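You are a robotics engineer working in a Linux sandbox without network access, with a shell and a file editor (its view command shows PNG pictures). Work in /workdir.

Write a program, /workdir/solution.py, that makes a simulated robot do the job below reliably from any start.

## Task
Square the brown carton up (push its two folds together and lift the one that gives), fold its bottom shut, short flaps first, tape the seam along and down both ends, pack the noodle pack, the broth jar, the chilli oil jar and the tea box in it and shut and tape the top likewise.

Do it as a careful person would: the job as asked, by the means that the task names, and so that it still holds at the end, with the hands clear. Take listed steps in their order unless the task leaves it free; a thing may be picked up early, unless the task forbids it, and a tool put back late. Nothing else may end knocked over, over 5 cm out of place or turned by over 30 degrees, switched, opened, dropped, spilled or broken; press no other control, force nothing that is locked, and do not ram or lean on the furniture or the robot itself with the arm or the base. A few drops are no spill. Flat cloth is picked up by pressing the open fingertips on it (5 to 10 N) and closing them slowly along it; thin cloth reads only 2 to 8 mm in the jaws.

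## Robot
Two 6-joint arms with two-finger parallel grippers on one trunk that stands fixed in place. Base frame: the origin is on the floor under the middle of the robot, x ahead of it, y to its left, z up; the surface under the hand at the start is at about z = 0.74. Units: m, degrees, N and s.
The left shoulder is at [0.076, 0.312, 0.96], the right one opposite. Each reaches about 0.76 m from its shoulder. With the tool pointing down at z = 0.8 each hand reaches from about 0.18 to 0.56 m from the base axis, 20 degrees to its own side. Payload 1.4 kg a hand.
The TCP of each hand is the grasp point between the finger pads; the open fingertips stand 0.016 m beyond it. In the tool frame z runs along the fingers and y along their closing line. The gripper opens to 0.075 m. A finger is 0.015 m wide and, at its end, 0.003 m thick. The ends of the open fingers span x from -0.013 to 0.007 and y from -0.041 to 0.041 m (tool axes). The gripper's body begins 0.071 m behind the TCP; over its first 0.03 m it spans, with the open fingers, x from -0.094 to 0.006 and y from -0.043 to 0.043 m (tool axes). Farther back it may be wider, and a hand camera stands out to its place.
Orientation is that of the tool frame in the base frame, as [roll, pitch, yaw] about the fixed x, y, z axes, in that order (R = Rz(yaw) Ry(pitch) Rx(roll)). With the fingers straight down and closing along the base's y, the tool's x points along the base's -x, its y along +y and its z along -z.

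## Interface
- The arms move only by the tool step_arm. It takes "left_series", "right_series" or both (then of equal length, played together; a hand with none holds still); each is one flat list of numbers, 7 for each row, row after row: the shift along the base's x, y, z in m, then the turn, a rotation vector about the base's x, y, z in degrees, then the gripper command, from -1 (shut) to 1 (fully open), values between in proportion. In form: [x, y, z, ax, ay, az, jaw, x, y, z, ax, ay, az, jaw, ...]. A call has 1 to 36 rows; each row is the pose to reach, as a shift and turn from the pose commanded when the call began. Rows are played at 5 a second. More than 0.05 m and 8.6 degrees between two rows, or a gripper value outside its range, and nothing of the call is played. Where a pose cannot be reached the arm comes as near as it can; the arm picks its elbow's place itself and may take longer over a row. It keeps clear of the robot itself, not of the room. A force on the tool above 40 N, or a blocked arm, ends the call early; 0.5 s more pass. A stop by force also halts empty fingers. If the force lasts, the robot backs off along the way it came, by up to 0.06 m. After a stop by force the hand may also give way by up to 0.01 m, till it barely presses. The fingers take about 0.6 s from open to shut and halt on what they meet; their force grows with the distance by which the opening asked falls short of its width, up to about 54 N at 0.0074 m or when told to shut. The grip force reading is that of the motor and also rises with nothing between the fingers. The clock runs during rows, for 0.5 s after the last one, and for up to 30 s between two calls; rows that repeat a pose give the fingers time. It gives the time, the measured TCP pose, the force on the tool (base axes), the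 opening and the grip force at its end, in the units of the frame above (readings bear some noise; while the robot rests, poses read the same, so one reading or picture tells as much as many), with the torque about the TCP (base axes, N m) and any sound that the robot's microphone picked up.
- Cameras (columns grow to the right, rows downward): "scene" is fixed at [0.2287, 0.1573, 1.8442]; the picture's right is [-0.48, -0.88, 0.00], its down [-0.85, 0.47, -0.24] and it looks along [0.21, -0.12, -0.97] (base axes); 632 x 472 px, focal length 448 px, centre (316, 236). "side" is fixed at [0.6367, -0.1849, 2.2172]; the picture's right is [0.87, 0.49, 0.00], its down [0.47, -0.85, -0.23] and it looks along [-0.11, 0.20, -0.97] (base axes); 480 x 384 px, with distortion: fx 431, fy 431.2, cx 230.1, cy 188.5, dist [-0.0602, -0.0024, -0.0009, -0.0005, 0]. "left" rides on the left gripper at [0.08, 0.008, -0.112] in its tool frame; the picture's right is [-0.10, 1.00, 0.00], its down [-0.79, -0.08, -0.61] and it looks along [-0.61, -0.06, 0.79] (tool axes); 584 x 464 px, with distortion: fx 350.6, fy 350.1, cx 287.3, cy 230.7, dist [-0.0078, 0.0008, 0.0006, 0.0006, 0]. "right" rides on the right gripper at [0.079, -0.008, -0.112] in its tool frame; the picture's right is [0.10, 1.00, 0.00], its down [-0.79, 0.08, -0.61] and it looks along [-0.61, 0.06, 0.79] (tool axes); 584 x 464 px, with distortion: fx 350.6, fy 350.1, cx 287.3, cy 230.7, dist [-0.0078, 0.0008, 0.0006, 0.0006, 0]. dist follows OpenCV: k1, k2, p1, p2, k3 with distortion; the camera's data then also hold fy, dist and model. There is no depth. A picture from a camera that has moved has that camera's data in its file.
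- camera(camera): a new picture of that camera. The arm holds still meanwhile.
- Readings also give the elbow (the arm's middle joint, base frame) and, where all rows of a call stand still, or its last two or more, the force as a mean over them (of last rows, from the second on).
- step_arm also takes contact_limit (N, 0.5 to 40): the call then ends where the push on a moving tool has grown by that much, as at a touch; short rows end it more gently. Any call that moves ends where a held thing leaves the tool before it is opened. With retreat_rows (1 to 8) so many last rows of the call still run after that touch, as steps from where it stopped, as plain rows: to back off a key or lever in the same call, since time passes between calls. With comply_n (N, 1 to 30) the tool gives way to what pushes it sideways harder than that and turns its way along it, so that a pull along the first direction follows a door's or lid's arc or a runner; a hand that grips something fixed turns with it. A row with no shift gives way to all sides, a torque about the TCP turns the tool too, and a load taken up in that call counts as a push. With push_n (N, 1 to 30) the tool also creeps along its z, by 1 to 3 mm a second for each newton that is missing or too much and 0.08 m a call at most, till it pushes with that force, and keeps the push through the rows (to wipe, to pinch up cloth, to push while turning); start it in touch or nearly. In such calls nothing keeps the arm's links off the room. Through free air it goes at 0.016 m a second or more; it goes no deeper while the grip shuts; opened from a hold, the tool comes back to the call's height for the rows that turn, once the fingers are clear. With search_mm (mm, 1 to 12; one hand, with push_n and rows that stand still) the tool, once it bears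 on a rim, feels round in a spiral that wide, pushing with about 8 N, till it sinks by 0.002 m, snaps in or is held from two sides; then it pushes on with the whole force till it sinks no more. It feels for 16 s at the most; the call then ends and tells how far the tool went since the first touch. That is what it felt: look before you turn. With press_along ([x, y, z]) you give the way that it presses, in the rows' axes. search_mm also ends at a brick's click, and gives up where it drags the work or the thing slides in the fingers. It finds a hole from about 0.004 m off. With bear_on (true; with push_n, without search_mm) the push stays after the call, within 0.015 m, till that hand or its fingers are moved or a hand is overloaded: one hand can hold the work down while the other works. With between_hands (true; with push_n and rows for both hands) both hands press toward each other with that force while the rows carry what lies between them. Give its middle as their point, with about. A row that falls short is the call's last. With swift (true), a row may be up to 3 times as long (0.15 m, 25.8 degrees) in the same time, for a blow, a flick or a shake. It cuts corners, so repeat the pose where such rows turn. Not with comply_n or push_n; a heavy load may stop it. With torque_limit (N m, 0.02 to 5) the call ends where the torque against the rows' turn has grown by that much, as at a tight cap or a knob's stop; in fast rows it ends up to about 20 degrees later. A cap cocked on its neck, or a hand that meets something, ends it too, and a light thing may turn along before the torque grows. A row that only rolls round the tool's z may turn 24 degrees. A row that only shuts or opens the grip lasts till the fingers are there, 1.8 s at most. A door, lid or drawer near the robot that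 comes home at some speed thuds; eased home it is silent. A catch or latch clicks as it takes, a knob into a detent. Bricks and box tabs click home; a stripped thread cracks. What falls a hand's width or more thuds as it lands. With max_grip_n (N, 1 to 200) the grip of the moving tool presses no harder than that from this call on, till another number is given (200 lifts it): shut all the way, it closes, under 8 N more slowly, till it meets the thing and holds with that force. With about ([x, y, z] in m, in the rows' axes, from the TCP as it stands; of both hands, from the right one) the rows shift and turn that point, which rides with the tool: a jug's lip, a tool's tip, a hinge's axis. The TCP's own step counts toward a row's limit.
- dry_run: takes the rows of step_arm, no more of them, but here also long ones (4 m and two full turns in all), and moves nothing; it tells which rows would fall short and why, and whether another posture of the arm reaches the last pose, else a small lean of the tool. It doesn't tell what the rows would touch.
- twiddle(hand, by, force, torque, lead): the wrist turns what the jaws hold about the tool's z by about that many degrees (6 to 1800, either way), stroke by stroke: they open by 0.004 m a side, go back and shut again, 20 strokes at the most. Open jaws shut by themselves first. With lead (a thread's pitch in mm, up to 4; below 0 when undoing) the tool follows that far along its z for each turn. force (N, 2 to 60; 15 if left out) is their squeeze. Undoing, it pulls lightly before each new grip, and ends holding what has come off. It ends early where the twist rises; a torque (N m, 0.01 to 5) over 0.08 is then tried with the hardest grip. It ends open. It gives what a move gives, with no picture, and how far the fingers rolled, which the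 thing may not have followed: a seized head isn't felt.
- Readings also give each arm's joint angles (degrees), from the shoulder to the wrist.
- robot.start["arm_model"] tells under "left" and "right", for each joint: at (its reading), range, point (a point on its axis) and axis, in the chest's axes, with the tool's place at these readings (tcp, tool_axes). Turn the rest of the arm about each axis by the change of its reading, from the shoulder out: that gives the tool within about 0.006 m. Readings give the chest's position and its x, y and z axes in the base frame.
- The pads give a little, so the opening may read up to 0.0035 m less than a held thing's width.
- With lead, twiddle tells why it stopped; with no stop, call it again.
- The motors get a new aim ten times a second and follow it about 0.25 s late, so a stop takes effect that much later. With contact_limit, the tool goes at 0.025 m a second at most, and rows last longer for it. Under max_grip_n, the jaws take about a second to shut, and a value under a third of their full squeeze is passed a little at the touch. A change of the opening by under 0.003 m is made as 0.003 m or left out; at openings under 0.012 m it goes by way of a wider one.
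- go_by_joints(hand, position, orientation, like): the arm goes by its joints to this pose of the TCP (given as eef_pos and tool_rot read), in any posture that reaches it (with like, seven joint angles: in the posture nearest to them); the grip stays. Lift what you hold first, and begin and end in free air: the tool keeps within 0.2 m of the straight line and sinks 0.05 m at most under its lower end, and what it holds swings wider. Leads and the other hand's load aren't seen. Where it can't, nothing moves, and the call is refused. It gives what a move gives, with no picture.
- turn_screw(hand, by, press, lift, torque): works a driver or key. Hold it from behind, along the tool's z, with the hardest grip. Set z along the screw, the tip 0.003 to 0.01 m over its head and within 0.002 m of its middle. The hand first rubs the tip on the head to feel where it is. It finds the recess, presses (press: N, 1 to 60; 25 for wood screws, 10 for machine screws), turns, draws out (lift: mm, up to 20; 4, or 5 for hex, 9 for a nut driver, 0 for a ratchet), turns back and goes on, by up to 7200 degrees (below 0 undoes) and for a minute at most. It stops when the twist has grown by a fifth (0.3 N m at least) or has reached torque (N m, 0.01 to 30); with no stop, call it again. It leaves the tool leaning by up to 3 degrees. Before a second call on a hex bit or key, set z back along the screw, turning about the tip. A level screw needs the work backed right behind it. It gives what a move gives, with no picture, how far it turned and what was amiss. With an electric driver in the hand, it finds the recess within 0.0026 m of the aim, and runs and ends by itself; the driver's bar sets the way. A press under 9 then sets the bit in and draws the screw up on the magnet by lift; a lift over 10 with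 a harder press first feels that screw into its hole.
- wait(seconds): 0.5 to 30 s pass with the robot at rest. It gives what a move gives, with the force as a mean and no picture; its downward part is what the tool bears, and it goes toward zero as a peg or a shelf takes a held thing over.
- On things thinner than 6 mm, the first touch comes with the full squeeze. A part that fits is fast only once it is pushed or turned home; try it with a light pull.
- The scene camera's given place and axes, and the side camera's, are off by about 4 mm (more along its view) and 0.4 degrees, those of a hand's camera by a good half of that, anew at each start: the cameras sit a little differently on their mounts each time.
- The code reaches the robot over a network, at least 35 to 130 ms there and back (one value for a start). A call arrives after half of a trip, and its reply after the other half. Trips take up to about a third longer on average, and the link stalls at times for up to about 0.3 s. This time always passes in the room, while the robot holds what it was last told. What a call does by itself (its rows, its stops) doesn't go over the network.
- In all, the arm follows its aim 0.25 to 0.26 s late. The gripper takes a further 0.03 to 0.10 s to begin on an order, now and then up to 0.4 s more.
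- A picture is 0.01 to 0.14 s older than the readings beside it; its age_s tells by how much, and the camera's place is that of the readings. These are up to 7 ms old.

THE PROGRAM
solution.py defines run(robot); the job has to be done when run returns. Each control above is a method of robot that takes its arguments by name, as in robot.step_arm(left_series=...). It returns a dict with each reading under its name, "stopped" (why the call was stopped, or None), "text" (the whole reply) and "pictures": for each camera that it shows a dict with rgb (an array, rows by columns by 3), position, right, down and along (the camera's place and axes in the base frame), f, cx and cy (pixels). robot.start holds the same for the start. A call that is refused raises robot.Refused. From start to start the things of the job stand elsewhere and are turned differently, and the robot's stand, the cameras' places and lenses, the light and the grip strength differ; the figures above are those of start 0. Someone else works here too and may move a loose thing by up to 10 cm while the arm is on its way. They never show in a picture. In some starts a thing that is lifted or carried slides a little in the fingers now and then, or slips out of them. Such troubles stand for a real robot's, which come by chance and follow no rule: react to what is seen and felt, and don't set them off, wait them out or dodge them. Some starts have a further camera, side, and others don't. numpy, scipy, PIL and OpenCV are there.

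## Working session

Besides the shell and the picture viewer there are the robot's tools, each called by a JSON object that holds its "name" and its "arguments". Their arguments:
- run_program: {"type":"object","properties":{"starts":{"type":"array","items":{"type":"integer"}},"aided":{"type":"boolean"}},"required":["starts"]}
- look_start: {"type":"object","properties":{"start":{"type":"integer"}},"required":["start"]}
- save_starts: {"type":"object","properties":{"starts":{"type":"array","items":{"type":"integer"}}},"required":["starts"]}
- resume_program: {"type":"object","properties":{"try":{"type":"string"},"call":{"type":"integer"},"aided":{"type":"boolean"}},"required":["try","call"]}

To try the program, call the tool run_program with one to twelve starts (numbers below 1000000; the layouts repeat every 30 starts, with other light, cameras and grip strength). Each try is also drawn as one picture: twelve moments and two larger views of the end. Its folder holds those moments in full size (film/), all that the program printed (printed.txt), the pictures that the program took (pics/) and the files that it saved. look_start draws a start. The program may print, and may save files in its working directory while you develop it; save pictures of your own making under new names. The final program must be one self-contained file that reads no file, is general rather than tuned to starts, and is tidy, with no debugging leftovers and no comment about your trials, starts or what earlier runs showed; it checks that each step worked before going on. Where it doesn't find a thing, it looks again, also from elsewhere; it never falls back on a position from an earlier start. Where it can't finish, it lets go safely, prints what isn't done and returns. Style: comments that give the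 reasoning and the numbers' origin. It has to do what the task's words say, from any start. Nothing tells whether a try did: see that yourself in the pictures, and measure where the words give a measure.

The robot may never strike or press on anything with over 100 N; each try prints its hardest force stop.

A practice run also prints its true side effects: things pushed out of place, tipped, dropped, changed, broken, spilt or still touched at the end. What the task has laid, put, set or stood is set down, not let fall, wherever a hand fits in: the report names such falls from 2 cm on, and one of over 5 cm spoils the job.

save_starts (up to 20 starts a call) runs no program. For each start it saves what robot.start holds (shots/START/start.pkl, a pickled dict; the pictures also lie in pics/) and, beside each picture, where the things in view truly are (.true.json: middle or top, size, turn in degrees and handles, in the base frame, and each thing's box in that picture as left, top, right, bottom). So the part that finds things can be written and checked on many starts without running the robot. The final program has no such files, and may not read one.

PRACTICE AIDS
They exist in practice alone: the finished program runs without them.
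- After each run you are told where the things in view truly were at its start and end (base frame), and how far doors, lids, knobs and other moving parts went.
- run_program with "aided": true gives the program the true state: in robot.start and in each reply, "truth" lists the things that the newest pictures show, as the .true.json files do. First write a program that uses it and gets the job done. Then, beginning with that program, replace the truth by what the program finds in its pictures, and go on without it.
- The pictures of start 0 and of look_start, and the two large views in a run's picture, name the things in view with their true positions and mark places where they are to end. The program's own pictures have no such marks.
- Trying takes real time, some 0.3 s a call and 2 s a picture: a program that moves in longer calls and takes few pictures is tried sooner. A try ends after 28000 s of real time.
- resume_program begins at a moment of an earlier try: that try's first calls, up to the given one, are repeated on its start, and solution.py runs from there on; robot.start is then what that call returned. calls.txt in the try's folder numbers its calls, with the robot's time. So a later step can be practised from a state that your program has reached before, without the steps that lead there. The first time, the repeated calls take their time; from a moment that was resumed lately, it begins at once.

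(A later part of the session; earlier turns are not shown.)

{"name": "run_program", "arguments": {"starts": [181,182,183,184,185,186,187,188,189,190,191,192], "aided": true}}

```text
start 181: the program ran to its end; ended at 1288 s after 701 calls; force stops 0; side effects: none; picture: runs/105_start181/film.png
truly, at the start (base frame, m): brown carton middle [0.444, 0.194, 0.742], turned 22.0 degrees; noodle pack middle [0.727, 0.392, 0.761], turned 137.0 degrees; brown carton inside top [0.459, 0.157, 0.813], turned 22.0 degrees; broth jar middle [0.602, -0.006, 0.773], turned -91.0 degrees; chilli oil jar middle [0.483, -0.045, 0.769], turned -54.0 degrees; tea box middle [0.422, 0.391, 0.77], turned 138.0 degrees; brown carton left top flap middle [0.378, 0.25, 0.748], turned to 0.0 degrees (shut 90.0, open 0.0); red tape gun middle [0.438, -0.26, 0.769], turned 15.0 degrees; brown carton front top flap middle [0.413, 0.269, 0.742], turned to 0.0 degrees (shut 90.0, open 0.0); brown carton left wall middle [0.407, 0.179, 0.748], turned to 2.0 degrees (shut 90.0, open 0.0); brown carton left bottom flap middle [0.436, 0.107, 0.748], turned to 0.0 degrees (shut 90.0, open 0.0); brown carton front bottom flap middle [0.475, 0.118, 0.742], turned to 0.0 degrees (shut 90.0, open 0.0); brown carton back top flap middle [0.543, 0.322, 0.751], turned to 0.0 degrees (shut 90.0, open 0.0); brown carton back wall middle [0.574, 0.246, 0.751], turned to 178.0 degrees (shut 90.0, open 0.0); brown carton back bottom flap middle [0.604, 0.171, 0.751], turned to 0.0 degrees (shut 90.0, open 0.0)
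truly, at the end (base frame, m): brown carton middle [0.517, 0.027, 0.787], turned -31.0 degrees; red tape gun middle [0.442, -0.26, 0.769], turned 15.0 degrees; brown carton back wall middle [0.437, -0.093, 0.787], turned to 87.5 degrees (shut 90.0, open 0.0); brown carton back top flap middle [0.456, -0.062, 0.833], turned to 90.3 degrees (shut 90.0, open 0.0); brown carton left wall middle [0.381, 0.025, 0.787], turned to 92.5 degrees (shut 90.0, open 0.0)
truly, parts that move: brown carton left top flap turns from 90 (shut) to 0 (open) degrees: 0 at the start, 0 to 106.7 on the way, 90 at the end; brown carton front top flap turns from 90 (shut) to 0 (open) degrees: 0 at the start, 0 to 90.4 on the way, 90.3 at the end; brown carton left wall turns from 90 (shut) to 0 (open) degrees: 2 at the start, 2 to 135 on the way, 92.5 at the end; brown carton left bottom flap turns from 90 (shut) to 0 (open) degrees: 0 at the start, 0 to 162.3 on the way, 89.9 at the end; brown carton front bottom flap turns from 90 (shut) to 0 (open) degrees: 0 at the start, 0 to 90.6 on the way, 90 at the end; brown carton back top flap turns from 90 (shut) to 0 (open) degrees: 0 at the start, -0.4 to 90.3 on the way, 90.3 at the end; brown carton back wall turns from 90 (shut) to 0 (open) degrees: 178 at the start, 45 to 178 on the way, 87.5 at the end; brown carton back bottom flap turns from 90 (shut) to 0 (open) degrees: 0 at the start, -16.6 to 90.9 on the way, 90 at the end
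survey:47 clear:100 square:155 stood:163 shorts:195 longs:246 taped:313 upright:369 packed:539 tshorts:555 tlongs:609 ttaped:680 back:699 t=1283 cpu=57
slack 385l:-1

start 182: the program ran to its end; ended at 1291 s after 682 calls; force stops 0; side effects: none; picture: runs/105_start182/film.png
truly, at the start (base frame, m): noodle pack middle [0.349, 0.302, 0.761], turned -29.0 degrees; brown carton inside top [0.525, 0.131, 0.813], turned -168.0 degrees; broth jar middle [0.391, -0.212, 0.773], turned 45.0 degrees; chilli oil jar middle [0.572, -0.156, 0.769], turned 159.0 degrees; tea box middle [0.475, 0.293, 0.77], turned -59.0 degrees; brown carton back bottom flap middle [0.379, 0.144, 0.751], turned to 0.0 degrees (shut 90.0, open 0.0); brown carton right bottom flap middle [0.341, 0.132, 0.744], turned to -0.0 degrees (shut 90.0, open 0.0); brown carton right top flap middle [0.372, -0.019, 0.744], turned to -0.0 degrees (shut 90.0, open 0.0); brown carton right wall middle [0.356, 0.056, 0.744], turned to 2.0 degrees (shut 90.0, open 0.0); brown carton back top flap middle [0.412, -0.015, 0.751], turned to 0.0 degrees (shut 90.0, open 0.0); brown carton back wall middle [0.396, 0.064, 0.751], turned to 178.0 degrees (shut 90.0, open 0.0); brown carton front bottom flap middle [0.516, 0.172, 0.742], turned to 0.0 degrees (shut 90.0, open 0.0); brown carton left bottom flap middle [0.556, 0.177, 0.748], turned to 0.0 degrees (shut 90.0, open 0.0); brown carton left wall middle [0.572, 0.101, 0.748], turned to 2.0 degrees (shut 90.0, open 0.0); brown carton front top flap middle [0.549, 0.013, 0.742], turned to 0.0 degrees (shut 90.0, open 0.0); brown carton left top flap middle [0.588, 0.025, 0.748], turned to 0.0 degrees (shut 90.0, open 0.0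)
truly, at the end (base frame, m): brown carton middle [0.516, 0.023, 0.787], turned -31.0 degrees; brown carton back wall middle [0.437, -0.097, 0.787], turned to 87.5 degrees (shut 90.0, open 0.0); brown carton back top flap middle [0.455, -0.066, 0.833], turned to 90.3 degrees (shut 90.0, open 0.0); brown carton right top flap middle [0.543, -0.075, 0.829], turned to 90.0 degrees (shut 90.0, open 0.0); brown carton left top flap middle [0.41, 0.001, 0.829], turned to 90.0 degrees (shut 90.0, open 0.0)
truly, parts that move: brown carton back bottom flap turns from 90 (shut) to 0 (open) degrees: 0 at the start, -15.4 to 90.9 on the way, 90 at the end; brown carton right bottom flap turns from 90 (shut) to 0 (open) degrees: -0 at the start, -0.1 to 162.5 on the way, 89.7 at the end; brown carton right top flap turns from 90 (shut) to 0 (open) degrees: -0 at the start, -0.6 to 105.1 on the way, 90 at the end; brown carton right wall turns from 90 (shut) to 0 (open) degrees: 2 at the start, 2 to 94.3 on the way, 92.5 at the end; brown carton back top flap turns from 90 (shut) to 0 (open) degrees: 0 at the start, -1.3 to 90.3 on the way, 90.3 at the end; brown carton back wall turns from 90 (shut) to 0 (open) degrees: 178 at the start, 45 to 178 on the way, 87.5 at the end; brown carton front bottom flap turns from 90 (shut) to 0 (open) degrees: 0 at the start, 0 to 90.6 on the way, 90 at the end; brown carton left bottom flap turns from 90 (shut) to 0 (open) degrees: 0 at the start, 0 to 161.8 on the way, 89.7 at the end
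survey:45 clear:98 square:139 stood:147 shorts:176 longs:237 taped:311 upright:382 packed:512 tshorts:527 tlongs:587 ttaped:659 back:680 t=1287 cpu=62
slack 178l:1

start 183: the program ran to its end; ended at 1282 s after 671 calls; force stops 0; side effects: none; picture: runs/105_start183/film.png
truly, at the start (base frame, m): brown carton middle [0.527, 0.05, 0.742], turned -95.0 degrees; noodle pack middle [0.467, 0.253, 0.761], turned -17.0 degrees; brown carton inside top [0.488, 0.054, 0.813], turned -95.0 degrees; broth jar middle [0.461, -0.228, 0.773], turned 58.0 degrees; chilli oil jar middle [0.689, -0.001, 0.769], turned 162.0 degrees; tea box middle [0.668, 0.295, 0.77], turned -159.0 degrees; brown carton right bottom flap middle [0.436, -0.123, 0.744], turned to -0.0 degrees (shut 90.0, open 0.0); brown carton back bottom flap middle [0.435, -0.083, 0.751], turned to 0.0 degrees (shut 90.0, open 0.0); red tape gun middle [0.65, -0.363, 0.769], turned 0.0 degrees
truly, at the end (base frame, m): brown carton middle [0.521, 0.027, 0.787], turned -31.0 degrees; brown carton back wall middle [0.452, -0.098, 0.787], turned to 92.7 degrees (shut 90.0, open 0.0); brown carton back top flap middle [0.471, -0.068, 0.833], turned to 90.3 degrees (shut 90.0, open 0.0); brown carton left wall middle [0.391, 0.023, 0.787], turned to 87.3 degrees (shut 90.0, open 0.0); brown carton right top flap middle [0.551, -0.076, 0.829], turned to 90.0 degrees (shut 90.0, open 0.0); brown carton left top flap middle [0.422, 0.006, 0.829], turned to 90.0 degrees (shut 90.0, open 0.0)
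truly, parts that move: brown carton right bottom flap turns from 90 (shut) to 0 (open) degrees: -0 at the start, -0.1 to 163.3 on the way, 89.7 at the end; brown carton back bottom flap turns from 90 (shut) to 0 (open) degrees: 0 at the start, -14.8 to 90.6 on the way, 90 at the end; brown carton left bottom flap turns from 90 (shut) to 0 (open) degrees: 0 at the start, 0 to 162.9 on the way, 89.7 at the end; brown carton left wall turns from 90 (shut) to 0 (open) degrees: 2 at the start, 2 to 135 on the way, 87.3 at the end; brown carton front bottom flap turns from 90 (shut) to 0 (open) degrees: 0 at the start, -1.1 to 90.6 on the way, 90 at the end; brown carton left top flap turns from 90 (shut) to 0 (open) degrees: 0 at the start, 0 to 106.7 on the way, 90 at the end; brown carton front top flap turns from 90 (shut) to 0 (open) degrees: 0 at the start, 0 to 90.4 on the way, 90.3 at the end; brown carton back wall turns from 90 (shut) to 0 (open) degrees: 178 at the start, 45 to 178 on the way, 92.7 at the end
survey:49 clear:75 square:106 stood:114 shorts:142 longs:193 taped:272 upright:343 packed:508 tshorts:523 tlongs:579 ttaped:648 back:669 t=1278 cpu=54
slack 472l:0

start 184: the program ran to its end; ended at 1313 s after 714 calls; force stops 0; side effects: none; picture: runs/105_start184/film.png
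truly, at the start (base frame, m): brown carton middle [0.502, 0.085, 0.742], turned -97.0 degrees; noodle pack middle [0.478, 0.441, 0.761], turned 172.0 degrees; brown carton inside top [0.463, 0.091, 0.813], turned -97.0 degrees; broth jar middle [0.468, -0.203, 0.773], turned -142.0 degrees; chilli oil jar middle [0.624, -0.189, 0.769], turned -163.0 degrees; tea box middle [0.655, 0.252, 0.77], turned -87.0 degrees; brown carton left bottom flap middle [0.43, 0.135, 0.748], turned to 0.0 degrees (shut 90.0, open 0.0); brown carton front bottom flap middle [0.421, 0.096, 0.742], turned to 0.0 degrees (shut 90.0, open 0.0); brown carton left wall middle [0.507, 0.125, 0.748], turned to 2.0 degrees (shut 90.0, open 0.0); red tape gun middle [0.526, -0.368, 0.769], turned -14.0 degrees; brown carton back bottom flap middle [0.403, -0.043, 0.751], turned to 0.0 degrees (shut 90.0, open 0.0); brown carton left top flap middle [0.584, 0.115, 0.748], turned to 0.0 degrees (shut 90.0, open 0.0); brown carton front top flap middle [0.583, 0.075, 0.742], turned to 0.0 degrees (shut 90.0, open 0.0); brown carton back wall middle [0.484, -0.053, 0.751], turned to 178.0 degrees (shut 90.0, open 0.0); brown carton right bottom flap middle [0.402, -0.083, 0.744], turned to -0.0 degrees (shut 90.0, open 0.0); brown carton right wall middle [0.479, -0.093, 0.744], turned to 2.0 degrees (shut 90.0, open 0.0)
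truly, at the end (base frame, m): brown carton middle [0.517, 0.025, 0.787], turned -30.0 degrees; red tape gun middle [0.527, -0.364, 0.769], turned -11.0 degrees; brown carton back wall middle [0.441, -0.097, 0.787], turned to 87.9 degrees (shut 90.0, open 0.0); brown carton back top flap middle [0.459, -0.066, 0.833], turned to 90.3 degrees (shut 90.0, open 0.0)
truly, parts that move: brown carton left bottom flap turns from 90 (shut) to 0 (open) degrees: 0 at the start, 0 to 162.7 on the way, 89.7 at the end; brown carton front bottom flap turns from 90 (shut) to 0 (open) degrees: 0 at the start, 0 to 90.7 on the way, 90 at the end; brown carton left wall turns from 90 (shut) to 0 (open) degrees: 2 at the start, 2 to 135 on the way, 92.1 at the end; brown carton back bottom flap turns from 90 (shut) to 0 (open) degrees: 0 at the start, -17.2 to 90.9 on the way, 90 at the end; brown carton left top flap turns from 90 (shut) to 0 (open) degrees: 0 at the start, 0 to 106.6 on the way, 90 at the end; brown carton front top flap turns from 90 (shut) to 0 (open) degrees: 0 at the start, 0 to 90.4 on the way, 90.3 at the end; brown carton back wall turns from 90 (shut) to 0 (open) degrees: 178 at the start, 45 to 178 on the way, 87.9 at the end; brown carton right bottom flap turns from 90 (shut) to 0 (open) degrees: -0 at the start, -0.1 to 163.8 on the way, 89.7 at the end
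survey:46 clear:86 square:115 stood:123 shorts:151 longs:212 taped:279 upright:335 packed:521 tshorts:537 tlongs:594 ttaped:687 back:712 t=1309 cpu=65
slack 294r:2 635l:-2

start 185: the program ran to its end; ended at 1290 s after 683 calls; force stops 0; side effects: none; picture: runs/105_start185/film.png
truly, at the start (base frame, m): noodle pack middle [0.491, 0.386, 0.761], turned 1.0 degrees; brown carton inside top [0.501, 0.174, 0.813], turned -99.0 degrees; broth jar middle [0.595, -0.118, 0.773], turned -20.0 degrees; chilli oil jar middle [0.684, -0.182, 0.769], turned 87.0 degrees; tea box middle [0.641, 0.407, 0.77], turned -4.0 degrees; brown carton left bottom flap middle [0.47, 0.22, 0.748], turned to 0.0 degrees (shut 90.0, open 0.0); brown carton front bottom flap middle [0.46, 0.181, 0.742], turned to 0.0 degrees (shut 90.0, open 0.0); brown carton left wall middle [0.546, 0.208, 0.748], turned to 2.0 degrees (shut 90.0, open 0.0); brown carton back bottom flap middle [0.438, 0.043, 0.751], turned to 0.0 degrees (shut 90.0, open 0.0); brown carton left top flap middle [0.623, 0.196, 0.748], turned to 0.0 degrees (shut 90.0, open 0.0); brown carton right bottom flap middle [0.436, 0.002, 0.744], turned to -0.0 degrees (shut 90.0, open 0.0); brown carton back wall middle [0.519, 0.03, 0.751], turned to 178.0 degrees (shut 90.0, open 0.0); brown carton front top flap middle [0.62, 0.156, 0.742], turned to 0.0 degrees (shut 90.0, open 0.0); brown carton right wall middle [0.512, -0.01, 0.744], turned to 2.0 degrees (shut 90.0, open 0.0); brown carton back top flap middle [0.599, 0.018, 0.751], turned to 0.0 degrees (shut 90.0, open 0.0); red tape gun middle [0.66, -0.327, 0.769], turned -13.0 degrees
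truly, at the end (base frame, m): brown carton middle [0.515, 0.02, 0.787], turned -29.0 degrees; brown carton back wall middle [0.439, -0.102, 0.787], turned to 87.5 degrees (shut 90.0, open 0.0); brown carton back top flap middle [0.456, -0.071, 0.833], turned to 90.3 degrees (shut 90.0, open 0.0); brown carton right top flap middle [0.544, -0.077, 0.829], turned to 90.0 degrees (shut 90.0, open 0.0); brown carton left top flap middle [0.41, -0.005, 0.829], turned to 90.0 degrees (shut 90.0, open 0.0)
truly, parts that move: brown carton left bottom flap turns from 90 (shut) to 0 (open) degrees: 0 at the start, 0 to 162.7 on the way, 89.9 at the end; brown carton front bottom flap turns from 90 (shut) to 0 (open) degrees: 0 at the start, 0 to 90.6 on the way, 90 at the end; brown carton left wall turns from 90 (shut) to 0 (open) degrees: 2 at the start, 2 to 135 on the way, 92.5 at the end; brown carton back bottom flap turns from 90 (shut) to 0 (open) degrees: 0 at the start, -17 to 90.9 on the way, 90 at the end; brown carton left top flap turns from 90 (shut) to 0 (open) degrees: 0 at the start, 0 to 105.7 on the way, 90 at the end; brown carton right bottom flap turns from 90 (shut) to 0 (open) degrees: -0 at the start, -0.1 to 163.4 on the way, 89.7 at the end; brown carton back wall turns from 90 (shut) to 0 (open) degrees: 178 at the start, 45 to 178 on the way, 87.5 at the end; brown carton front top flap turns from 90 (shut) to 0 (open) degrees: 0 at the start, 0 to 90.4 on the way, 90.3 at the end
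survey:44 clear:101 square:130 stood:138 shorts:167 longs:213 taped:276 upright:335 packed:521 tshorts:537 tlongs:593 ttaped:659 back:681 t=1286 cpu=61

start 186: the program ran to its end; ended at 1238 s after 679 calls; force stops 0; side effects: none; picture: runs/105_start186/film.png
truly, at the start (base frame, m): brown carton middle [0.503, -0.028, 0.742], turned -93.0 degrees; noodle pack middle [0.414, 0.196, 0.761], turned -125.0 degrees; brown carton inside top [0.464, -0.026, 0.813], turned -93.0 degrees; broth jar middle [0.307, -0.221, 0.773], turned 61.0 degrees; chilli oil jar middle [0.522, -0.364, 0.769], turned 19.0 degrees; tea box middle [0.549, 0.252, 0.77], turned -24.0 degrees; brown carton back bottom flap middle [0.415, -0.163, 0.751], turned to 0.0 degrees (shut 90.0, open 0.0); brown carton right bottom flap middle [0.416, -0.203, 0.744], turned to -0.0 degrees (shut 90.0, open 0.0); brown carton front bottom flap middle [0.422, -0.023, 0.742], turned to 0.0 degrees (shut 90.0, open 0.0); brown carton back wall middle [0.496, -0.168, 0.751], turned to 178.0 degrees (shut 90.0, open 0.0); brown carton right wall middle [0.494, -0.208, 0.744], turned to 2.0 degrees (shut 90.0, open 0.0); brown carton left bottom flap middle [0.428, 0.016, 0.748], turned to 0.0 degrees (shut 90.0, open 0.0); brown carton left wall middle [0.505, 0.012, 0.748], turned to 2.0 degrees (shut 90.0, open 0.0); brown carton back top flap middle [0.577, -0.172, 0.751], turned to 0.0 degrees (shut 90.0, open 0.0); brown carton right top flap middle [0.571, -0.212, 0.744], turned to -0.0 degrees (shut 90.0, open 0.0); brown carton front top flap middle [0.585, -0.032, 0.742], turned to 0.0 degrees (shut 90.0, open 0.0)
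truly, at the end (base frame, m): brown carton middle [0.515, 0.023, 0.787], turned -33.0 degrees; red tape gun middle [0.531, -0.521, 0.769], turned 20.0 degrees; brown carton back wall middle [0.441, -0.101, 0.787], turned to 92.6 degrees (shut 90.0, open 0.0); brown carton back top flap middle [0.461, -0.071, 0.833], turned to 90.3 degrees (shut 90.0, open 0.0); brown carton right top flap middle [0.541, -0.082, 0.829], turned to 90.0 degrees (shut 90.0, open 0.0); brown carton left top flap middle [0.415, 0.004, 0.829], turned to 90.0 degrees (shut 90.0, open 0.0)
truly, parts that move: brown carton back bottom flap turns from 90 (shut) to 0 (open) degrees: 0 at the start, -18 to 90.9 on the way, 90 at the end; brown carton right bottom flap turns from 90 (shut) to 0 (open) degrees: -0 at the start, -0.1 to 163.3 on the way, 89.7 at the end; brown carton front bottom flap turns from 90 (shut) to 0 (open) degrees: 0 at the start, -1.6 to 90.6 on the way, 90 at the end; brown carton back wall turns from 90 (shut) to 0 (open) degrees: 178 at the start, 45 to 178 on the way, 92.6 at the end; brown carton right wall turns from 90 (shut) to 0 (open) degrees: 2 at the start, 2 to 135 on the way, 87.4 at the end; brown carton left bottom flap turns from 90 (shut) to 0 (open) degrees: 0 at the start, 0 to 163.2 on the way, 89.7 at the end; brown carton left wall turns from 90 (shut) to 0 (open) degrees: 2 at the start, 2 to 135 on the way, 87.4 at the end; brown carton back top flap turns from 90 (shut) to 0 (open) degrees: 0 at the start, -1.4 to 90.3 on the way, 90.3 at the end
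survey:48 clear:97 square:128 stood:138 shorts:165 longs:212 taped:320 upright:375 packed:499 tshorts:514 tlongs:580 ttaped:659 back:677 t=1234 cpu=74
slack 167l:-1 255r:-1

start 187: the program ran to its end; ended at 1303 s after 720 calls; force stops 0; side effects: none; picture: runs/105_start187/film.png
truly, at the start (base frame, m): brown carton middle [0.437, -0.039, 0.742], turned -94.0 degrees; noodle pack middle [0.593, 0.168, 0.761], turned -123.0 degrees; brown carton inside top [0.397, -0.036, 0.813], turned -94.0 degrees; broth jar middle [0.541, -0.354, 0.773], turned 19.0 degrees; chilli oil jar middle [0.643, -0.308, 0.769], turned 47.0 degrees; tea box middle [0.391, 0.272, 0.77], turned -21.0 degrees; brown carton back bottom flap middle [0.346, -0.172, 0.751], turned to 0.0 degrees (shut 90.0, open 0.0); brown carton right bottom flap middle [0.347, -0.213, 0.744], turned to -0.0 degrees (shut 90.0, open 0.0); brown carton front bottom flap middle [0.355, -0.033, 0.742], turned to 0.0 degrees (shut 90.0, open 0.0); brown carton left bottom flap middle [0.362, 0.007, 0.748], turned to 0.0 degrees (shut 90.0, open 0.0); brown carton back wall middle [0.427, -0.178, 0.751], turned to 178.0 degrees (shut 90.0, open 0.0); brown carton right wall middle [0.424, -0.218, 0.744], turned to 2.0 degrees (shut 90.0, open 0.0); brown carton left wall middle [0.439, 0.001, 0.748], turned to 2.0 degrees (shut 90.0, open 0.0); brown carton back top flap middle [0.508, -0.184, 0.751], turned to 0.0 degrees (shut 90.0, open 0.0); brown carton right top flap middle [0.501, -0.224, 0.744], turned to -0.0 degrees (shut 90.0, open 0.0); brown carton front top flap middle [0.518, -0.044, 0.742], turned to 0.0 degrees (shut 90.0, open 0.0)
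truly, at the end (base frame, m): brown carton middle [0.522, 0.018, 0.787], turned -32.0 degrees; brown carton back wall middle [0.443, -0.102, 0.787], turned to 88.2 degrees (shut 90.0, open 0.0); brown carton back top flap middle [0.462, -0.071, 0.833], turned to 90.3 degrees (shut 90.0, open 0.0); red tape gun middle [0.605, -0.49, 0.769], turned -8.0 degrees; brown carton left wall middle [0.388, 0.017, 0.787], turned to 91.8 degrees (shut 90.0, open 0.0); brown carton right top flap middle [0.548, -0.081, 0.829], turned to 90.0 degrees (shut 90.0, open 0.0)
truly, parts that move: brown carton back bottom flap turns from 90 (shut) to 0 (open) degrees: 0 at the start, -16.2 to 90.9 on the way, 90 at the end; brown carton right bottom flap turns from 90 (shut) to 0 (open) degrees: -0 at the start, -0.1 to 163.8 on the way, 89.7 at the end; brown carton front bottom flap turns from 90 (shut) to 0 (open) degrees: 0 at the start, 0 to 90.7 on the way, 90 at the end; brown carton left bottom flap turns from 90 (shut) to 0 (open) degrees: 0 at the start, 0 to 163.4 on the way, 89.9 at the end; brown carton back wall turns from 90 (shut) to 0 (open) degrees: 178 at the start, 45 to 178 on the way, 88.2 at the end; brown carton right wall turns from 90 (shut) to 0 (open) degrees: 2 at the start, 2 to 135 on the way, 91.8 at the end; brown carton left wall turns from 90 (shut) to 0 (open) degrees: 2 at the start, 2 to 135 on the way, 91.8 at the end; brown carton back top flap turns from 90 (shut) to 0 (open) degrees: 0 at the start, -7.5 to 90.3 on the way, 90.3 at the end
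survey:47 clear:87 square:118 stood:126 shorts:155 longs:281 taped:350 upright:405 packed:554 tshorts:570 tlongs:625 ttaped:696 back:718 t=1299 cpu=58

start 188: the program ran to its end; ended at 1216 s after 642 calls; force stops 0; side effects: none; picture: runs/105_start188/film.png
truly, at the start (base frame, m): brown carton middle [0.464, -0.006, 0.742], turned -108.0 degrees; noodle pack middle [0.472, 0.235, 0.761], turned 154.0 degrees; brown carton inside top [0.426, 0.006, 0.813], turned -108.0 degrees; broth jar middle [0.714, -0.299, 0.773], turned 90.0 degrees; chilli oil jar middle [0.319, -0.308, 0.769], turned 107.0 degrees; tea box middle [0.641, 0.062, 0.77], turned -159.0 degrees; brown carton right bottom flap middle [0.334, -0.153, 0.744], turned to -0.0 degrees (shut 90.0, open 0.0); brown carton right wall middle [0.408, -0.177, 0.744], turned to 2.0 degrees (shut 90.0, open 0.0); brown carton back bottom flap middle [0.343, -0.114, 0.751], turned to 0.0 degrees (shut 90.0, open 0.0); brown carton back wall middle [0.421, -0.139, 0.751], turned to 178.0 degrees (shut 90.0, open 0.0); brown carton back top flap middle [0.498, -0.164, 0.751], turned to 0.0 degrees (shut 90.0, open 0.0); brown carton left bottom flap middle [0.403, 0.056, 0.748], turned to 0.0 degrees (shut 90.0, open 0.0); brown carton front bottom flap middle [0.387, 0.019, 0.742], turned to 0.0 degrees (shut 90.0, open 0.0); brown carton left wall middle [0.476, 0.032, 0.748], turned to 2.0 degrees (shut 90.0, open 0.0); brown carton front top flap middle [0.541, -0.031, 0.742], turned to 0.0 degrees (shut 90.0, open 0.0); brown carton left top flap middle [0.55, 0.008, 0.748], turned to 0.0 degrees (shut 90.0, open 0.0)
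truly, at the end (base frame, m): brown carton middle [0.517, 0.023, 0.787], turned -30.0 degrees; brown carton back wall middle [0.441, -0.099, 0.787], turned to 87.8 degrees (shut 90.0, open 0.0); brown carton back top flap middle [0.459, -0.068, 0.833], turned to 90.3 degrees (shut 90.0, open 0.0); brown carton right top flap middle [0.546, -0.075, 0.829], turned to 90.0 degrees (shut 90.0, open 0.0); brown carton left top flap middle [0.412, -0.001, 0.829], turned to 90.0 degrees (shut 90.0, open 0.0)
truly, parts that move: brown carton right bottom flap turns from 90 (shut) to 0 (open) degrees: -0 at the start, -0 to 164.2 on the way, 89.7 at the end; brown carton right wall turns from 90 (shut) to 0 (open) degrees: 2 at the start, 2 to 135 on the way, 92.2 at the end; brown carton back bottom flap turns from 90 (shut) to 0 (open) degrees: 0 at the start, -17.7 to 91 on the way, 90 at the end; brown carton back wall turns from 90 (shut) to 0 (open) degrees: 178 at the start, 45 to 178 on the way, 87.8 at the end; brown carton back top flap turns from 90 (shut) to 0 (open) degrees: 0 at the start, -0.9 to 90.3 on the way, 90.3 at the end; brown carton left bottom flap turns from 90 (shut) to 0 (open) degrees: 0 at the start, 0 to 162.8 on the way, 89.7 at the end; brown carton front bottom flap turns from 90 (shut) to 0 (open) degrees: 0 at the start, 0 to 90.6 on the way, 90 at the end; brown carton left wall turns from 90 (shut) to 0 (open) degrees: 2 at the start, 2 to 135 on the way, 92.2 at the end
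survey:46 clear:84 square:117 stood:126 shorts:156 longs:202 taped:273 upright:339 packed:474 tshorts:490 tlongs:545 ttaped:620 back:640 t=1213 cpu=61

start 189: the program ran to its end; ended at 1286 s after 691 calls; force stops 0; side effects: none; picture: runs/105_start189/film.png
truly, at the start (base frame, m): brown carton middle [0.517, 0.062, 0.742], turned -114.0 degrees; noodle pack middle [0.414, 0.301, 0.761], turned -66.0 degrees; brown carton inside top [0.481, 0.079, 0.813], turned -114.0 degrees; broth jar middle [0.43, -0.247, 0.773], turned 56.0 degrees; chilli oil jar middle [0.649, -0.144, 0.769], turned 29.0 degrees; tea box middle [0.571, 0.25, 0.77], turned -2.0 degrees; brown carton right bottom flap middle [0.372, -0.07, 0.744], turned to -0.0 degrees (shut 90.0, open 0.0); brown carton back bottom flap middle [0.385, -0.032, 0.751], turned to 0.0 degrees (shut 90.0, open 0.0); brown carton back wall middle [0.46, -0.065, 0.751], turned to 178.0 degrees (shut 90.0, open 0.0); brown carton front bottom flap middle [0.443, 0.096, 0.742], turned to 0.0 degrees (shut 90.0, open 0.0); brown carton left bottom flap middle [0.463, 0.131, 0.748], turned to 0.0 degrees (shut 90.0, open 0.0); brown carton back top flap middle [0.534, -0.099, 0.751], turned to 0.0 degrees (shut 90.0, open 0.0); brown carton left wall middle [0.534, 0.099, 0.748], turned to 2.0 degrees (shut 90.0, open 0.0); brown carton front top flap middle [0.591, 0.029, 0.742], turned to 0.0 degrees (shut 90.0, open 0.0); brown carton left top flap middle [0.604, 0.067, 0.748], turned to 0.0 degrees (shut 90.0, open 0.0)
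truly, at the end (base frame, m): brown carton middle [0.517, 0.024, 0.787], turned -32.0 degrees; brown carton back wall middle [0.438, -0.096, 0.787], turned to 88.4 degrees (shut 90.0, open 0.0); brown carton back top flap middle [0.456, -0.066, 0.833], turned to 90.3 degrees (shut 90.0, open 0.0); brown carton right top flap middle [0.543, -0.076, 0.829], turned to 90.0 degrees (shut 90.0, open 0.0); brown carton left wall middle [0.382, 0.023, 0.787], turned to 91.6 degrees (shut 90.0, open 0.0); brown carton left top flap middle [0.412, 0.003, 0.829], turned to 90.0 degrees (shut 90.0, open 0.0)
truly, parts that move: brown carton right bottom flap turns from 90 (shut) to 0 (open) degrees: -0 at the start, -0 to 163.7 on the way, 89.7 at the end; brown carton back bottom flap turns from 90 (shut) to 0 (open) degrees: 0 at the start, -15.8 to 90.9 on the way, 90 at the end; brown carton back wall turns from 90 (shut) to 0 (open) degrees: 178 at the start, 45 to 178 on the way, 88.4 at the end; brown carton front bottom flap turns from 90 (shut) to 0 (open) degrees: 0 at the start, -0.5 to 90.7 on the way, 90 at the end; brown carton left bottom flap turns from 90 (shut) to 0 (open) degrees: 0 at the start, 0 to 162.8 on the way, 89.7 at the end; brown carton back top flap turns from 90 (shut) to 0 (open) degrees: 0 at the start, -1.8 to 90.3 on the way, 90.3 at the end; brown carton left wall turns from 90 (shut) to 0 (open) degrees: 2 at the start, 2 to 135 on the way, 91.6 at the end; brown carton front top flap turns from 90 (shut) to 0 (open) degrees: 0 at the start, 0 to 90.4 on the way, 90.3 at the end
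survey:45 clear:121 square:164 stood:172 shorts:201 longs:247 taped:312 upright:369 packed:526 tshorts:542 tlongs:597 ttaped:666 back:689 t=1282 cpu=67
slack 203l:-2

start 190: the program ran to its end; ended at 1314 s after 704 calls; force stops 0; side effects: none; picture: runs/105_start190/film.png
truly, at the start (base frame, m): brown carton middle [0.45, 0.213, 0.742], turned -106.0 degrees; noodle pack middle [0.611, 0.362, 0.761], turned 163.0 degrees; brown carton inside top [0.412, 0.223, 0.813], turned -106.0 degrees; broth jar middle [0.642, -0.124, 0.773], turned -130.0 degrees; chilli oil jar middle [0.508, -0.128, 0.769], turned -75.0 degrees; tea box middle [0.655, 0.204, 0.77], turned -46.0 degrees; red tape gun middle [0.436, -0.304, 0.769], turned -19.0 degrees; brown carton left bottom flap middle [0.386, 0.272, 0.748], turned to 0.0 degrees (shut 90.0, open 0.0); brown carton front bottom flap middle [0.372, 0.235, 0.742], turned to 0.0 degrees (shut 90.0, open 0.0); brown carton left wall middle [0.461, 0.251, 0.748], turned to 2.0 degrees (shut 90.0, open 0.0); brown carton back bottom flap middle [0.334, 0.1, 0.751], turned to 0.0 degrees (shut 90.0, open 0.0); brown carton back wall middle [0.412, 0.078, 0.751], turned to 178.0 degrees (shut 90.0, open 0.0); brown carton left top flap middle [0.535, 0.23, 0.748], turned to 0.0 degrees (shut 90.0, open 0.0); brown carton front top flap middle [0.528, 0.191, 0.742], turned to 0.0 degrees (shut 90.0, open 0.0); brown carton back top flap middle [0.49, 0.056, 0.751], turned to 0.0 degrees (shut 90.0, open 0.0); brown carton right top flap middle [0.476, 0.018, 0.744], turned to -0.0 degrees (shut 90.0, open 0.0)
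truly, at the end (base frame, m): brown carton middle [0.518, 0.025, 0.787], turned -29.0 degrees; red tape gun middle [0.439, -0.308, 0.769], turned -20.0 degrees; brown carton back wall middle [0.443, -0.097, 0.787], turned to 87.9 degrees (shut 90.0, open 0.0); brown carton back top flap middle [0.46, -0.066, 0.833], turned to 90.3 degrees (shut 90.0, open 0.0); brown carton right top flap middle [0.547, -0.072, 0.829], turned to 90.0 degrees (shut 90.0, open 0.0); brown carton left top flap middle [0.413, 0.0, 0.829], turned to 90.0 degrees (shut 90.0, open 0.0)
truly, parts that move: brown carton left bottom flap turns from 90 (shut) to 0 (open) degrees: 0 at the start, 0 to 163.1 on the way, 89.9 at the end; brown carton front bottom flap turns from 90 (shut) to 0 (open) degrees: 0 at the start, 0 to 90.7 on the way, 90 at the end; brown carton left wall turns from 90 (shut) to 0 (open) degrees: 2 at the start, 2 to 135 on the way, 92.1 at the end; brown carton back bottom flap turns from 90 (shut) to 0 (open) degrees: 0 at the start, -15.8 to 90.9 on the way, 90 at the end; brown carton back wall turns from 90 (shut) to 0 (open) degrees: 178 at the start, 45 to 178 on the way, 87.9 at the end; brown carton left top flap turns from 90 (shut) to 0 (open) degrees: 0 at the start, 0 to 105.8 on the way, 90 at the end; brown carton front top flap turns from 90 (shut) to 0 (open) degrees: 0 at the start, -0.6 to 90.4 on the way, 90.3 at the end; brown carton back top flap turns from 90 (shut) to 0 (open) degrees: 0 at the start, -1.1 to 90.3 on the way, 90.3 at the end
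survey:48 clear:91 square:121 stood:129 shorts:157 longs:214 taped:277 upright:339 packed:527 tshorts:542 tlongs:601 ttaped:671 back:702 t=1311 cpu=60
slack 0l:1 499l:-2

start 191: the program ran to its end; ended at 1357 s after 711 calls; force stops 0; side effects: none; picture: runs/105_start191/film.png
truly, at the start (base frame, m): brown carton middle [0.463, -0.052, 0.742], turned 165.0 degrees; noodle pack middle [0.508, 0.181, 0.761], turned -151.0 degrees; brown carton inside top [0.473, -0.014, 0.813], turned 165.0 degrees; broth jar middle [0.702, -0.092, 0.773], turned -52.0 degrees; chilli oil jar middle [0.469, -0.247, 0.769], turned -166.0 degrees; tea box middle [0.565, 0.315, 0.77], turned 55.0 degrees; brown carton back top flap middle [0.307, -0.095, 0.751], turned to 0.0 degrees (shut 90.0, open 0.0); brown carton back bottom flap middle [0.348, 0.062, 0.751], turned to 0.0 degrees (shut 90.0, open 0.0); brown carton right top flap middle [0.269, -0.081, 0.744], turned to -0.0 degrees (shut 90.0, open 0.0); brown carton back wall middle [0.328, -0.017, 0.751], turned to 178.0 degrees (shut 90.0, open 0.0); brown carton front top flap middle [0.442, -0.131, 0.742], turned to 0.0 degrees (shut 90.0, open 0.0); brown carton front bottom flap middle [0.484, 0.026, 0.742], turned to 0.0 degrees (shut 90.0, open 0.0); brown carton left top flap middle [0.482, -0.137, 0.748], turned to 0.0 degrees (shut 90.0, open 0.0); brown carton left bottom flap middle [0.521, 0.012, 0.748], turned to 0.0 degrees (shut 90.0, open 0.0); brown carton left wall middle [0.502, -0.062, 0.748], turned to 2.0 degrees (shut 90.0, open 0.0); red tape gun middle [0.517, -0.434, 0.769], turned 19.0 degrees
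truly, at the end (base frame, m): brown carton middle [0.515, 0.017, 0.787], turned -30.0 degrees; red tape gun middle [0.528, -0.429, 0.769], turned 20.0 degrees; brown carton back wall middle [0.438, -0.105, 0.787], turned to 87.6 degrees (shut 90.0, open 0.0); brown carton back top flap middle [0.456, -0.074, 0.833], turned to 90.3 degrees (shut 90.0, open 0.0); brown carton right top flap middle [0.543, -0.081, 0.829], turned to 90.0 degrees (shut 90.0, open 0.0); brown carton left top flap middle [0.41, -0.007, 0.829], turned to 90.0 degrees (shut 90.0, open 0.0)
truly, parts that move: brown carton back top flap turns from 90 (shut) to 0 (open) degrees: 0 at the start, -1.5 to 90.3 on the way, 90.3 at the end; brown carton back bottom flap turns from 90 (shut) to 0 (open) degrees: 0 at the start, -15.9 to 90.9 on the way, 90 at the end; brown carton right top flap turns from 90 (shut) to 0 (open) degrees: -0 at the start, -1.1 to 105.1 on the way, 90 at the end; brown carton back wall turns from 90 (shut) to 0 (open) degrees: 178 at the start, 45 to 178 on the way, 87.6 at the end; brown carton front top flap turns from 90 (shut) to 0 (open) degrees: 0 at the start, 0 to 90.4 on the way, 90.3 at the end; brown carton front bottom flap turns from 90 (shut) to 0 (open) degrees: 0 at the start, 0 to 90.6 on the way, 90 at the end; brown carton left top flap turns from 90 (shut) to 0 (open) degrees: 0 at the start, 0 to 105.8 on the way, 90 at the end; brown carton left bottom flap turns from 90 (shut) to 0 (open) degrees: 0 at the start, 0 to 162.2 on the way, 89.7 at the end
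survey:47 clear:104 square:147 stood:155 shorts:185 longs:237 taped:300 upright:358 packed:543 tshorts:559 tlongs:614 ttaped:689 back:709 t=1353 cpu=74
slack 187l:1

start 192: the program ran to its end; ended at 1309 s after 690 calls; force stops 1, the hardest at 40 N; side effects: none; picture: runs/105_start192/film.png
truly, at the start (base frame, m): noodle pack middle [0.476, 0.274, 0.761], turned 170.0 degrees; brown carton inside top [0.317, -0.109, 0.813], turned -86.0 degrees; broth jar middle [0.598, 0.008, 0.773], turned 108.0 degrees; chilli oil jar middle [0.69, -0.345, 0.769], turned 19.0 degrees; tea box middle [0.688, 0.245, 0.77], turned -68.0 degrees; brown carton back wall middle [0.367, -0.245, 0.751], turned to 178.0 degrees (shut 90.0, open 0.0); brown carton back bottom flap middle [0.286, -0.251, 0.751], turned to 0.0 degrees (shut 90.0, open 0.0); brown carton back top flap middle [0.448, -0.239, 0.751], turned to 0.0 degrees (shut 90.0, open 0.0); brown carton front bottom flap middle [0.275, -0.112, 0.742], turned to 0.0 degrees (shut 90.0, open 0.0); brown carton left wall middle [0.353, -0.066, 0.748], turned to 2.0 degrees (shut 90.0, open 0.0); brown carton left bottom flap middle [0.276, -0.072, 0.748], turned to 0.0 degrees (shut 90.0, open 0.0); brown carton front top flap middle [0.437, -0.1, 0.742], turned to 0.0 degrees (shut 90.0, open 0.0); brown carton left top flap middle [0.43, -0.06, 0.748], turned to 0.0 degrees (shut 90.0, open 0.0); red tape gun middle [0.435, -0.458, 0.769], turned 5.0 degrees
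truly, at the end (base frame, m): brown carton middle [0.524, 0.021, 0.787], turned -32.0 degrees; red tape gun middle [0.432, -0.456, 0.769], turned 5.0 degrees; brown carton back wall middle [0.444, -0.097, 0.787], turned to 87.9 degrees (shut 90.0, open 0.0); brown carton back top flap middle [0.463, -0.067, 0.833], turned to 90.3 degrees (shut 90.0, open 0.0)
truly, parts that move: brown carton back wall turns from 90 (shut) to 0 (open) degrees: 178 at the start, 45 to 178 on the way, 87.9 at the end; brown carton back bottom flap turns from 90 (shut) to 0 (open) degrees: 0 at the start, -15.4 to 91 on the way, 90 at the end; brown carton back top flap turns from 90 (shut) to 0 (open) degrees: 0 at the start, -1.9 to 90.3 on the way, 90.3 at the end; brown carton front bottom flap turns from 90 (shut) to 0 (open) degrees: 0 at the start, 0 to 90.7 on the way, 90 at the end; brown carton left wall turns from 90 (shut) to 0 (open) degrees: 2 at the start, 2 to 135 on the way, 92.1 at the end; brown carton left bottom flap turns from 90 (shut) to 0 (open) degrees: 0 at the start, 0 to 163.7 on the way, 89.7 at the end; brown carton front top flap turns from 90 (shut) to 0 (open) degrees: 0 at the start, 0 to 90.4 on the way, 90.3 at the end; brown carton left top flap turns from 90 (shut) to 0 (open) degrees: 0 at the start, 0 to 105.7 on the way, 90 at the end
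  (95) STOP stopped in row 23 (right hand): the force on the tool passed its limit at 40 N (the readings are from after th
survey:46 clear:71 square:100 stood:109 shorts:137 longs:184 taped:253 upright:325 packed:487 tshorts:504 tlongs:563 ttaped:654 back:688 t=1304 cpu=58
slack 456l:1
```

```bash
cd /workdir; for d in runs/105_start*; do echo -n "$(basename $d | cut -c10-): "; awk '/== tlongs/{exit} /== tshorts/{f=1} f' $d/notes.txt | grep -A1 -E '^\([0-9]+\) (far|hop)' | grep shear | sed -E 's/.*shear [0-9]+ //; s/in \[([^]]*), 0.748\]/[\1]/; s/[bflr]b=[0-9]+ ?//g; s/[lr]t=[0-9]+ ?//g' | tr '\n' '|' | cut -c1-150 | tr -d '\n'; grep "after hop" $d/notes.txt | cut -c16-20 | tr '\n' ' '; echo; done; python3 - <<'E'
import glob,re
for d in sorted(glob.glob('/workdir/runs/105_start*')):
    for l in open(d+'/notes.txt'):
        if l.startswith('hypotheses'):
            s=[float(x) for x in re.findall(r'\](\d\.\d\d)',l)]
            if max(s[1:])>s[0]+0.03: print(d[-3:],l.strip())
E
awk '/== longs/{exit} /== shorts/{f=1} f' runs/105_start187/notes.txt | grep -vE '^\[' | sed -E 's/[bflr]t=[0-9]+ ?//g' | cut -c1-200; dev/lg 105_start192 90 99 right | cut -c1-200
```

```text
181: ft=52 |ft=50 |[0.348, 0.005] -60.0 ft=90 | 51.4 
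182: ft=55 |ft=52 |[0.354, 0.001] -63.0 ft=90 | 51.7 
183: ft=54 |ft=53 |[0.364, 0.007] -63.0 ft=90 | 52.8 
184: [0.362, 0.001] -62.0 ft=56 |[0.362, 0.001] -62.0 ft=53 |[0.362, 0.001] -62.0 ft=90 | 51.6 
185: [0.358, -0.002] -63.0 ft=55 |[0.358, -0.002] -63.0 ft=54 |[0.358, -0.002] -63.0 ft=90 | 54.8 
186: ft=54 |ft=54 |[0.354, 0.006] -65.0 ft=90 | 53.3 
187: ft=57 |ft=56 |[0.366, -0.003] -62.0 ft=90 | 55.2 
188: [0.36, 0.001] -63.0 ft=50 |[0.36, 0.001] -63.0 ft=48 |[0.36, 0.001] -63.0 ft=90 | 47.8 
189: ft=58 |ft=56 |[0.356, 0.003] -63.0 ft=90 | 54.7 
190: ft=51 |ft=49 |[0.36, 0.002] -62.0 ft=90 | 46.4 
191: ft=53 |ft=53 |ft=90 | 53.3 
192: ft=51 |ft=47 |[0.366, -0.001] -63.0 ft=90 | 48.1 
== shorts call 155 t=340 cpu=24
(157) bottom up [347, 0, -96, 90, -2, 90, 0, 91, 0, 0, 0, 0] shear 92 in [0.351, -0.006, 0.896] -97.0 lb=99 rb=99 sup 0.94 n274 d[0.8 0.8 0.3 0. ]
  (166) STOP stopped in row 6 (left hand): the held thing left the tool; the commanded pose is now the measured one
(169) bottom up [483, -39, -35, 90, -2, 90, 0, 91, 0, 0, 0, 0] shear 87 in [0.483, -0.041, 0.896] -35.0 lb=99 rb=99 sup 0.72 n281 d[1.  0.4 0.2 0. ]
(178) bottom up [481, -39, -30, 90, -2, 90, 0, 91, 0, 0, 0, 0] shear 87 in [0.48, -0.042, 0.896] -30.0 lb=99 rb=99 sup 0.67 n307 d[1.  0.3 0.2 0. ]
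18:4.9/4,0 35:4.1/3,0 48:5.0/2,0 60:5.8/2,0
21:4.2/4,-3 26:6.3/5,-4 31:7.7/6,-4 35:9.0/7,-5 40:11.2/8,-6 47:13.1/9,-6 55:12.6/10,-7 63:12.3/11,-8 71:12.4/12,-9 91:10.6/13,-9
glimpse (204) bottom up [455, -80, -35, 90, 35, 90, 90, 91, 0, 0, 0, 0] shear 91 in [0.454, -0.086, 0.896] -34.0 bb=27 bt=-8 fb=35 lb=99 rb=99
39:3.1 57:0.5 72:-0.4
glimpse (213) bottom up [426, -97, -39, 90, 35, 90, 90, 91, 0, 0, 0, 0] shear 93 in [0.426, -0.102, 0.896] -40.0 bb=31 bt=-4 fb=29 lb=99 rb=99
40:1.7 58:-0.7 71:-0.7 84:-0.3 88:0.9
glimpse (226) bottom up [395, -110, -46, 90, 35, 90, 90, 91, 0, 0, 0, 0] shear 93 in [0.393, -0.116, 0.896] -46.0 bb=33 bt=-6 fb=28 lb=99 rb=99
39:1.8 55:-0.1 70:-1.5 84:-0.9 87:0.8
(238) bottom up [395, -110, -46, 90, 35, 90, 90, 91, 0, 0, 0, 0] shear 93 in [0.359, -0.125, 0.896] -53.0 bb=33 bt=-6 fb=30 lb=99 rb=99
(241) bottom up [346, -115, -48, 90, 30, 92, 74, 98, 0, 0, 0, 0] shear 92 in [0.346, -0.12, 0.896] -48.0 bb=17 fb=30 lb=99 rb=99 sup 0.77 n301 d[0.7 0.7 0.2 0. ]
hypotheses [74. 30.]0.77 [21. 30.]0.79 [20. 30.]0.79 [84. 30.]0.79 [82. 47.]0.75
(243) bottom up [346, -115, -48, 90, 30, 92, 74, 98, 0, 0, 0, 0] shear 92 in [0.346, -0.12, 0.896] -48.0 bb=17 fb=30 lb=99 rb=99 sup 0.78 n308 d[0.7 0.7 0.2 0. ]
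(251) bottom up [479, -40, -30, 90, 30, 92, 74, 98, 0, 0, 0, 0] shear 87 in [0.479, -0.042, 0.896] -31.0 bb=17 fb=30 lb=99 rb=99 sup 0.73 n300 d[1.1 0.4 0.2 0. ]
26:3.7/1,0 33:5.5/-1,2 39:7.3/-1,2 42:9.0/-1,2 50:11.2/-1,2 58:11.8/-1,2 82:7.8/-1,2 90:6.5/-1,2
glimpse (267) bottom up [478, -41, -30, 90, 30, 92, 90, 98, 0, 0, 0, 0] shear 87 bb=91 fb=31 lb=99 rb=99
37:0.7 48:2.2 58:3.8 68:5.3 80:5.8 89:6.0
(278) bottom up [478, -41, -30, 90, 90, 92, 90, 98, 0, 0, 0, 0] shear 93 bb=91 fb=91 lb=99 rb=99
(281) bottom up [468, -37, -29, 90, 54, 94, 57, 99, 0, 0, 0, 0] shear 92 in [0.47, -0.042, 0.896] -29.0 bb=53 fb=53 lb=99 rb=99 sup 0.90 n193 d[1.  0.8 0.3 0. ]
hypotheses [57. 54.]0.90 [10.  9.]0.71 [10. 54.]0.83 [58.  9.]0.77 [57. 54.]0.90
90 step 6 [ 424 -198  758] tilt 51 [ -4  50 103  23  40   0] F [ 6 -2 -4] w0 
91 step 6 [ 423 -198  759] tilt 51 [ -4  50 103  23  39   0] F [ 5 -3 -3] w0 
92 step 6 [ 420 -196  760] tilt 51 [ -4  49 104  23  39   0] F [  4 -10  -5] w0 
93 step 36 [ 415 -161  849] tilt 57 [  0  37 106  30  33   7] F [ 4 -8  0] w0 
94 step 2 [ 415 -160  849] tilt 57 [  0  37 106  30  33   7] F [ 4 -7  0] w0 
95 step 23 [415  15 868] tilt 50 [ 26  35 101  10  50  41] F [ 0 -1  0] w0 stopped in row 23 (right hand): the forc
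96 wait 0 [415  15 868] tilt 50 [ 26  35 101  10  50  41] F [ 1 -1  1] w0 
97 step 17 [ 415 -114  881] tilt 49 [  8  29 105  29  43  19] F [-2  1  2] w0 
98 step 8 [ 414 -176  917] tilt 49 [-1 27 99 47 41  6] F [-1  1 -3] w0 
99 scene
```

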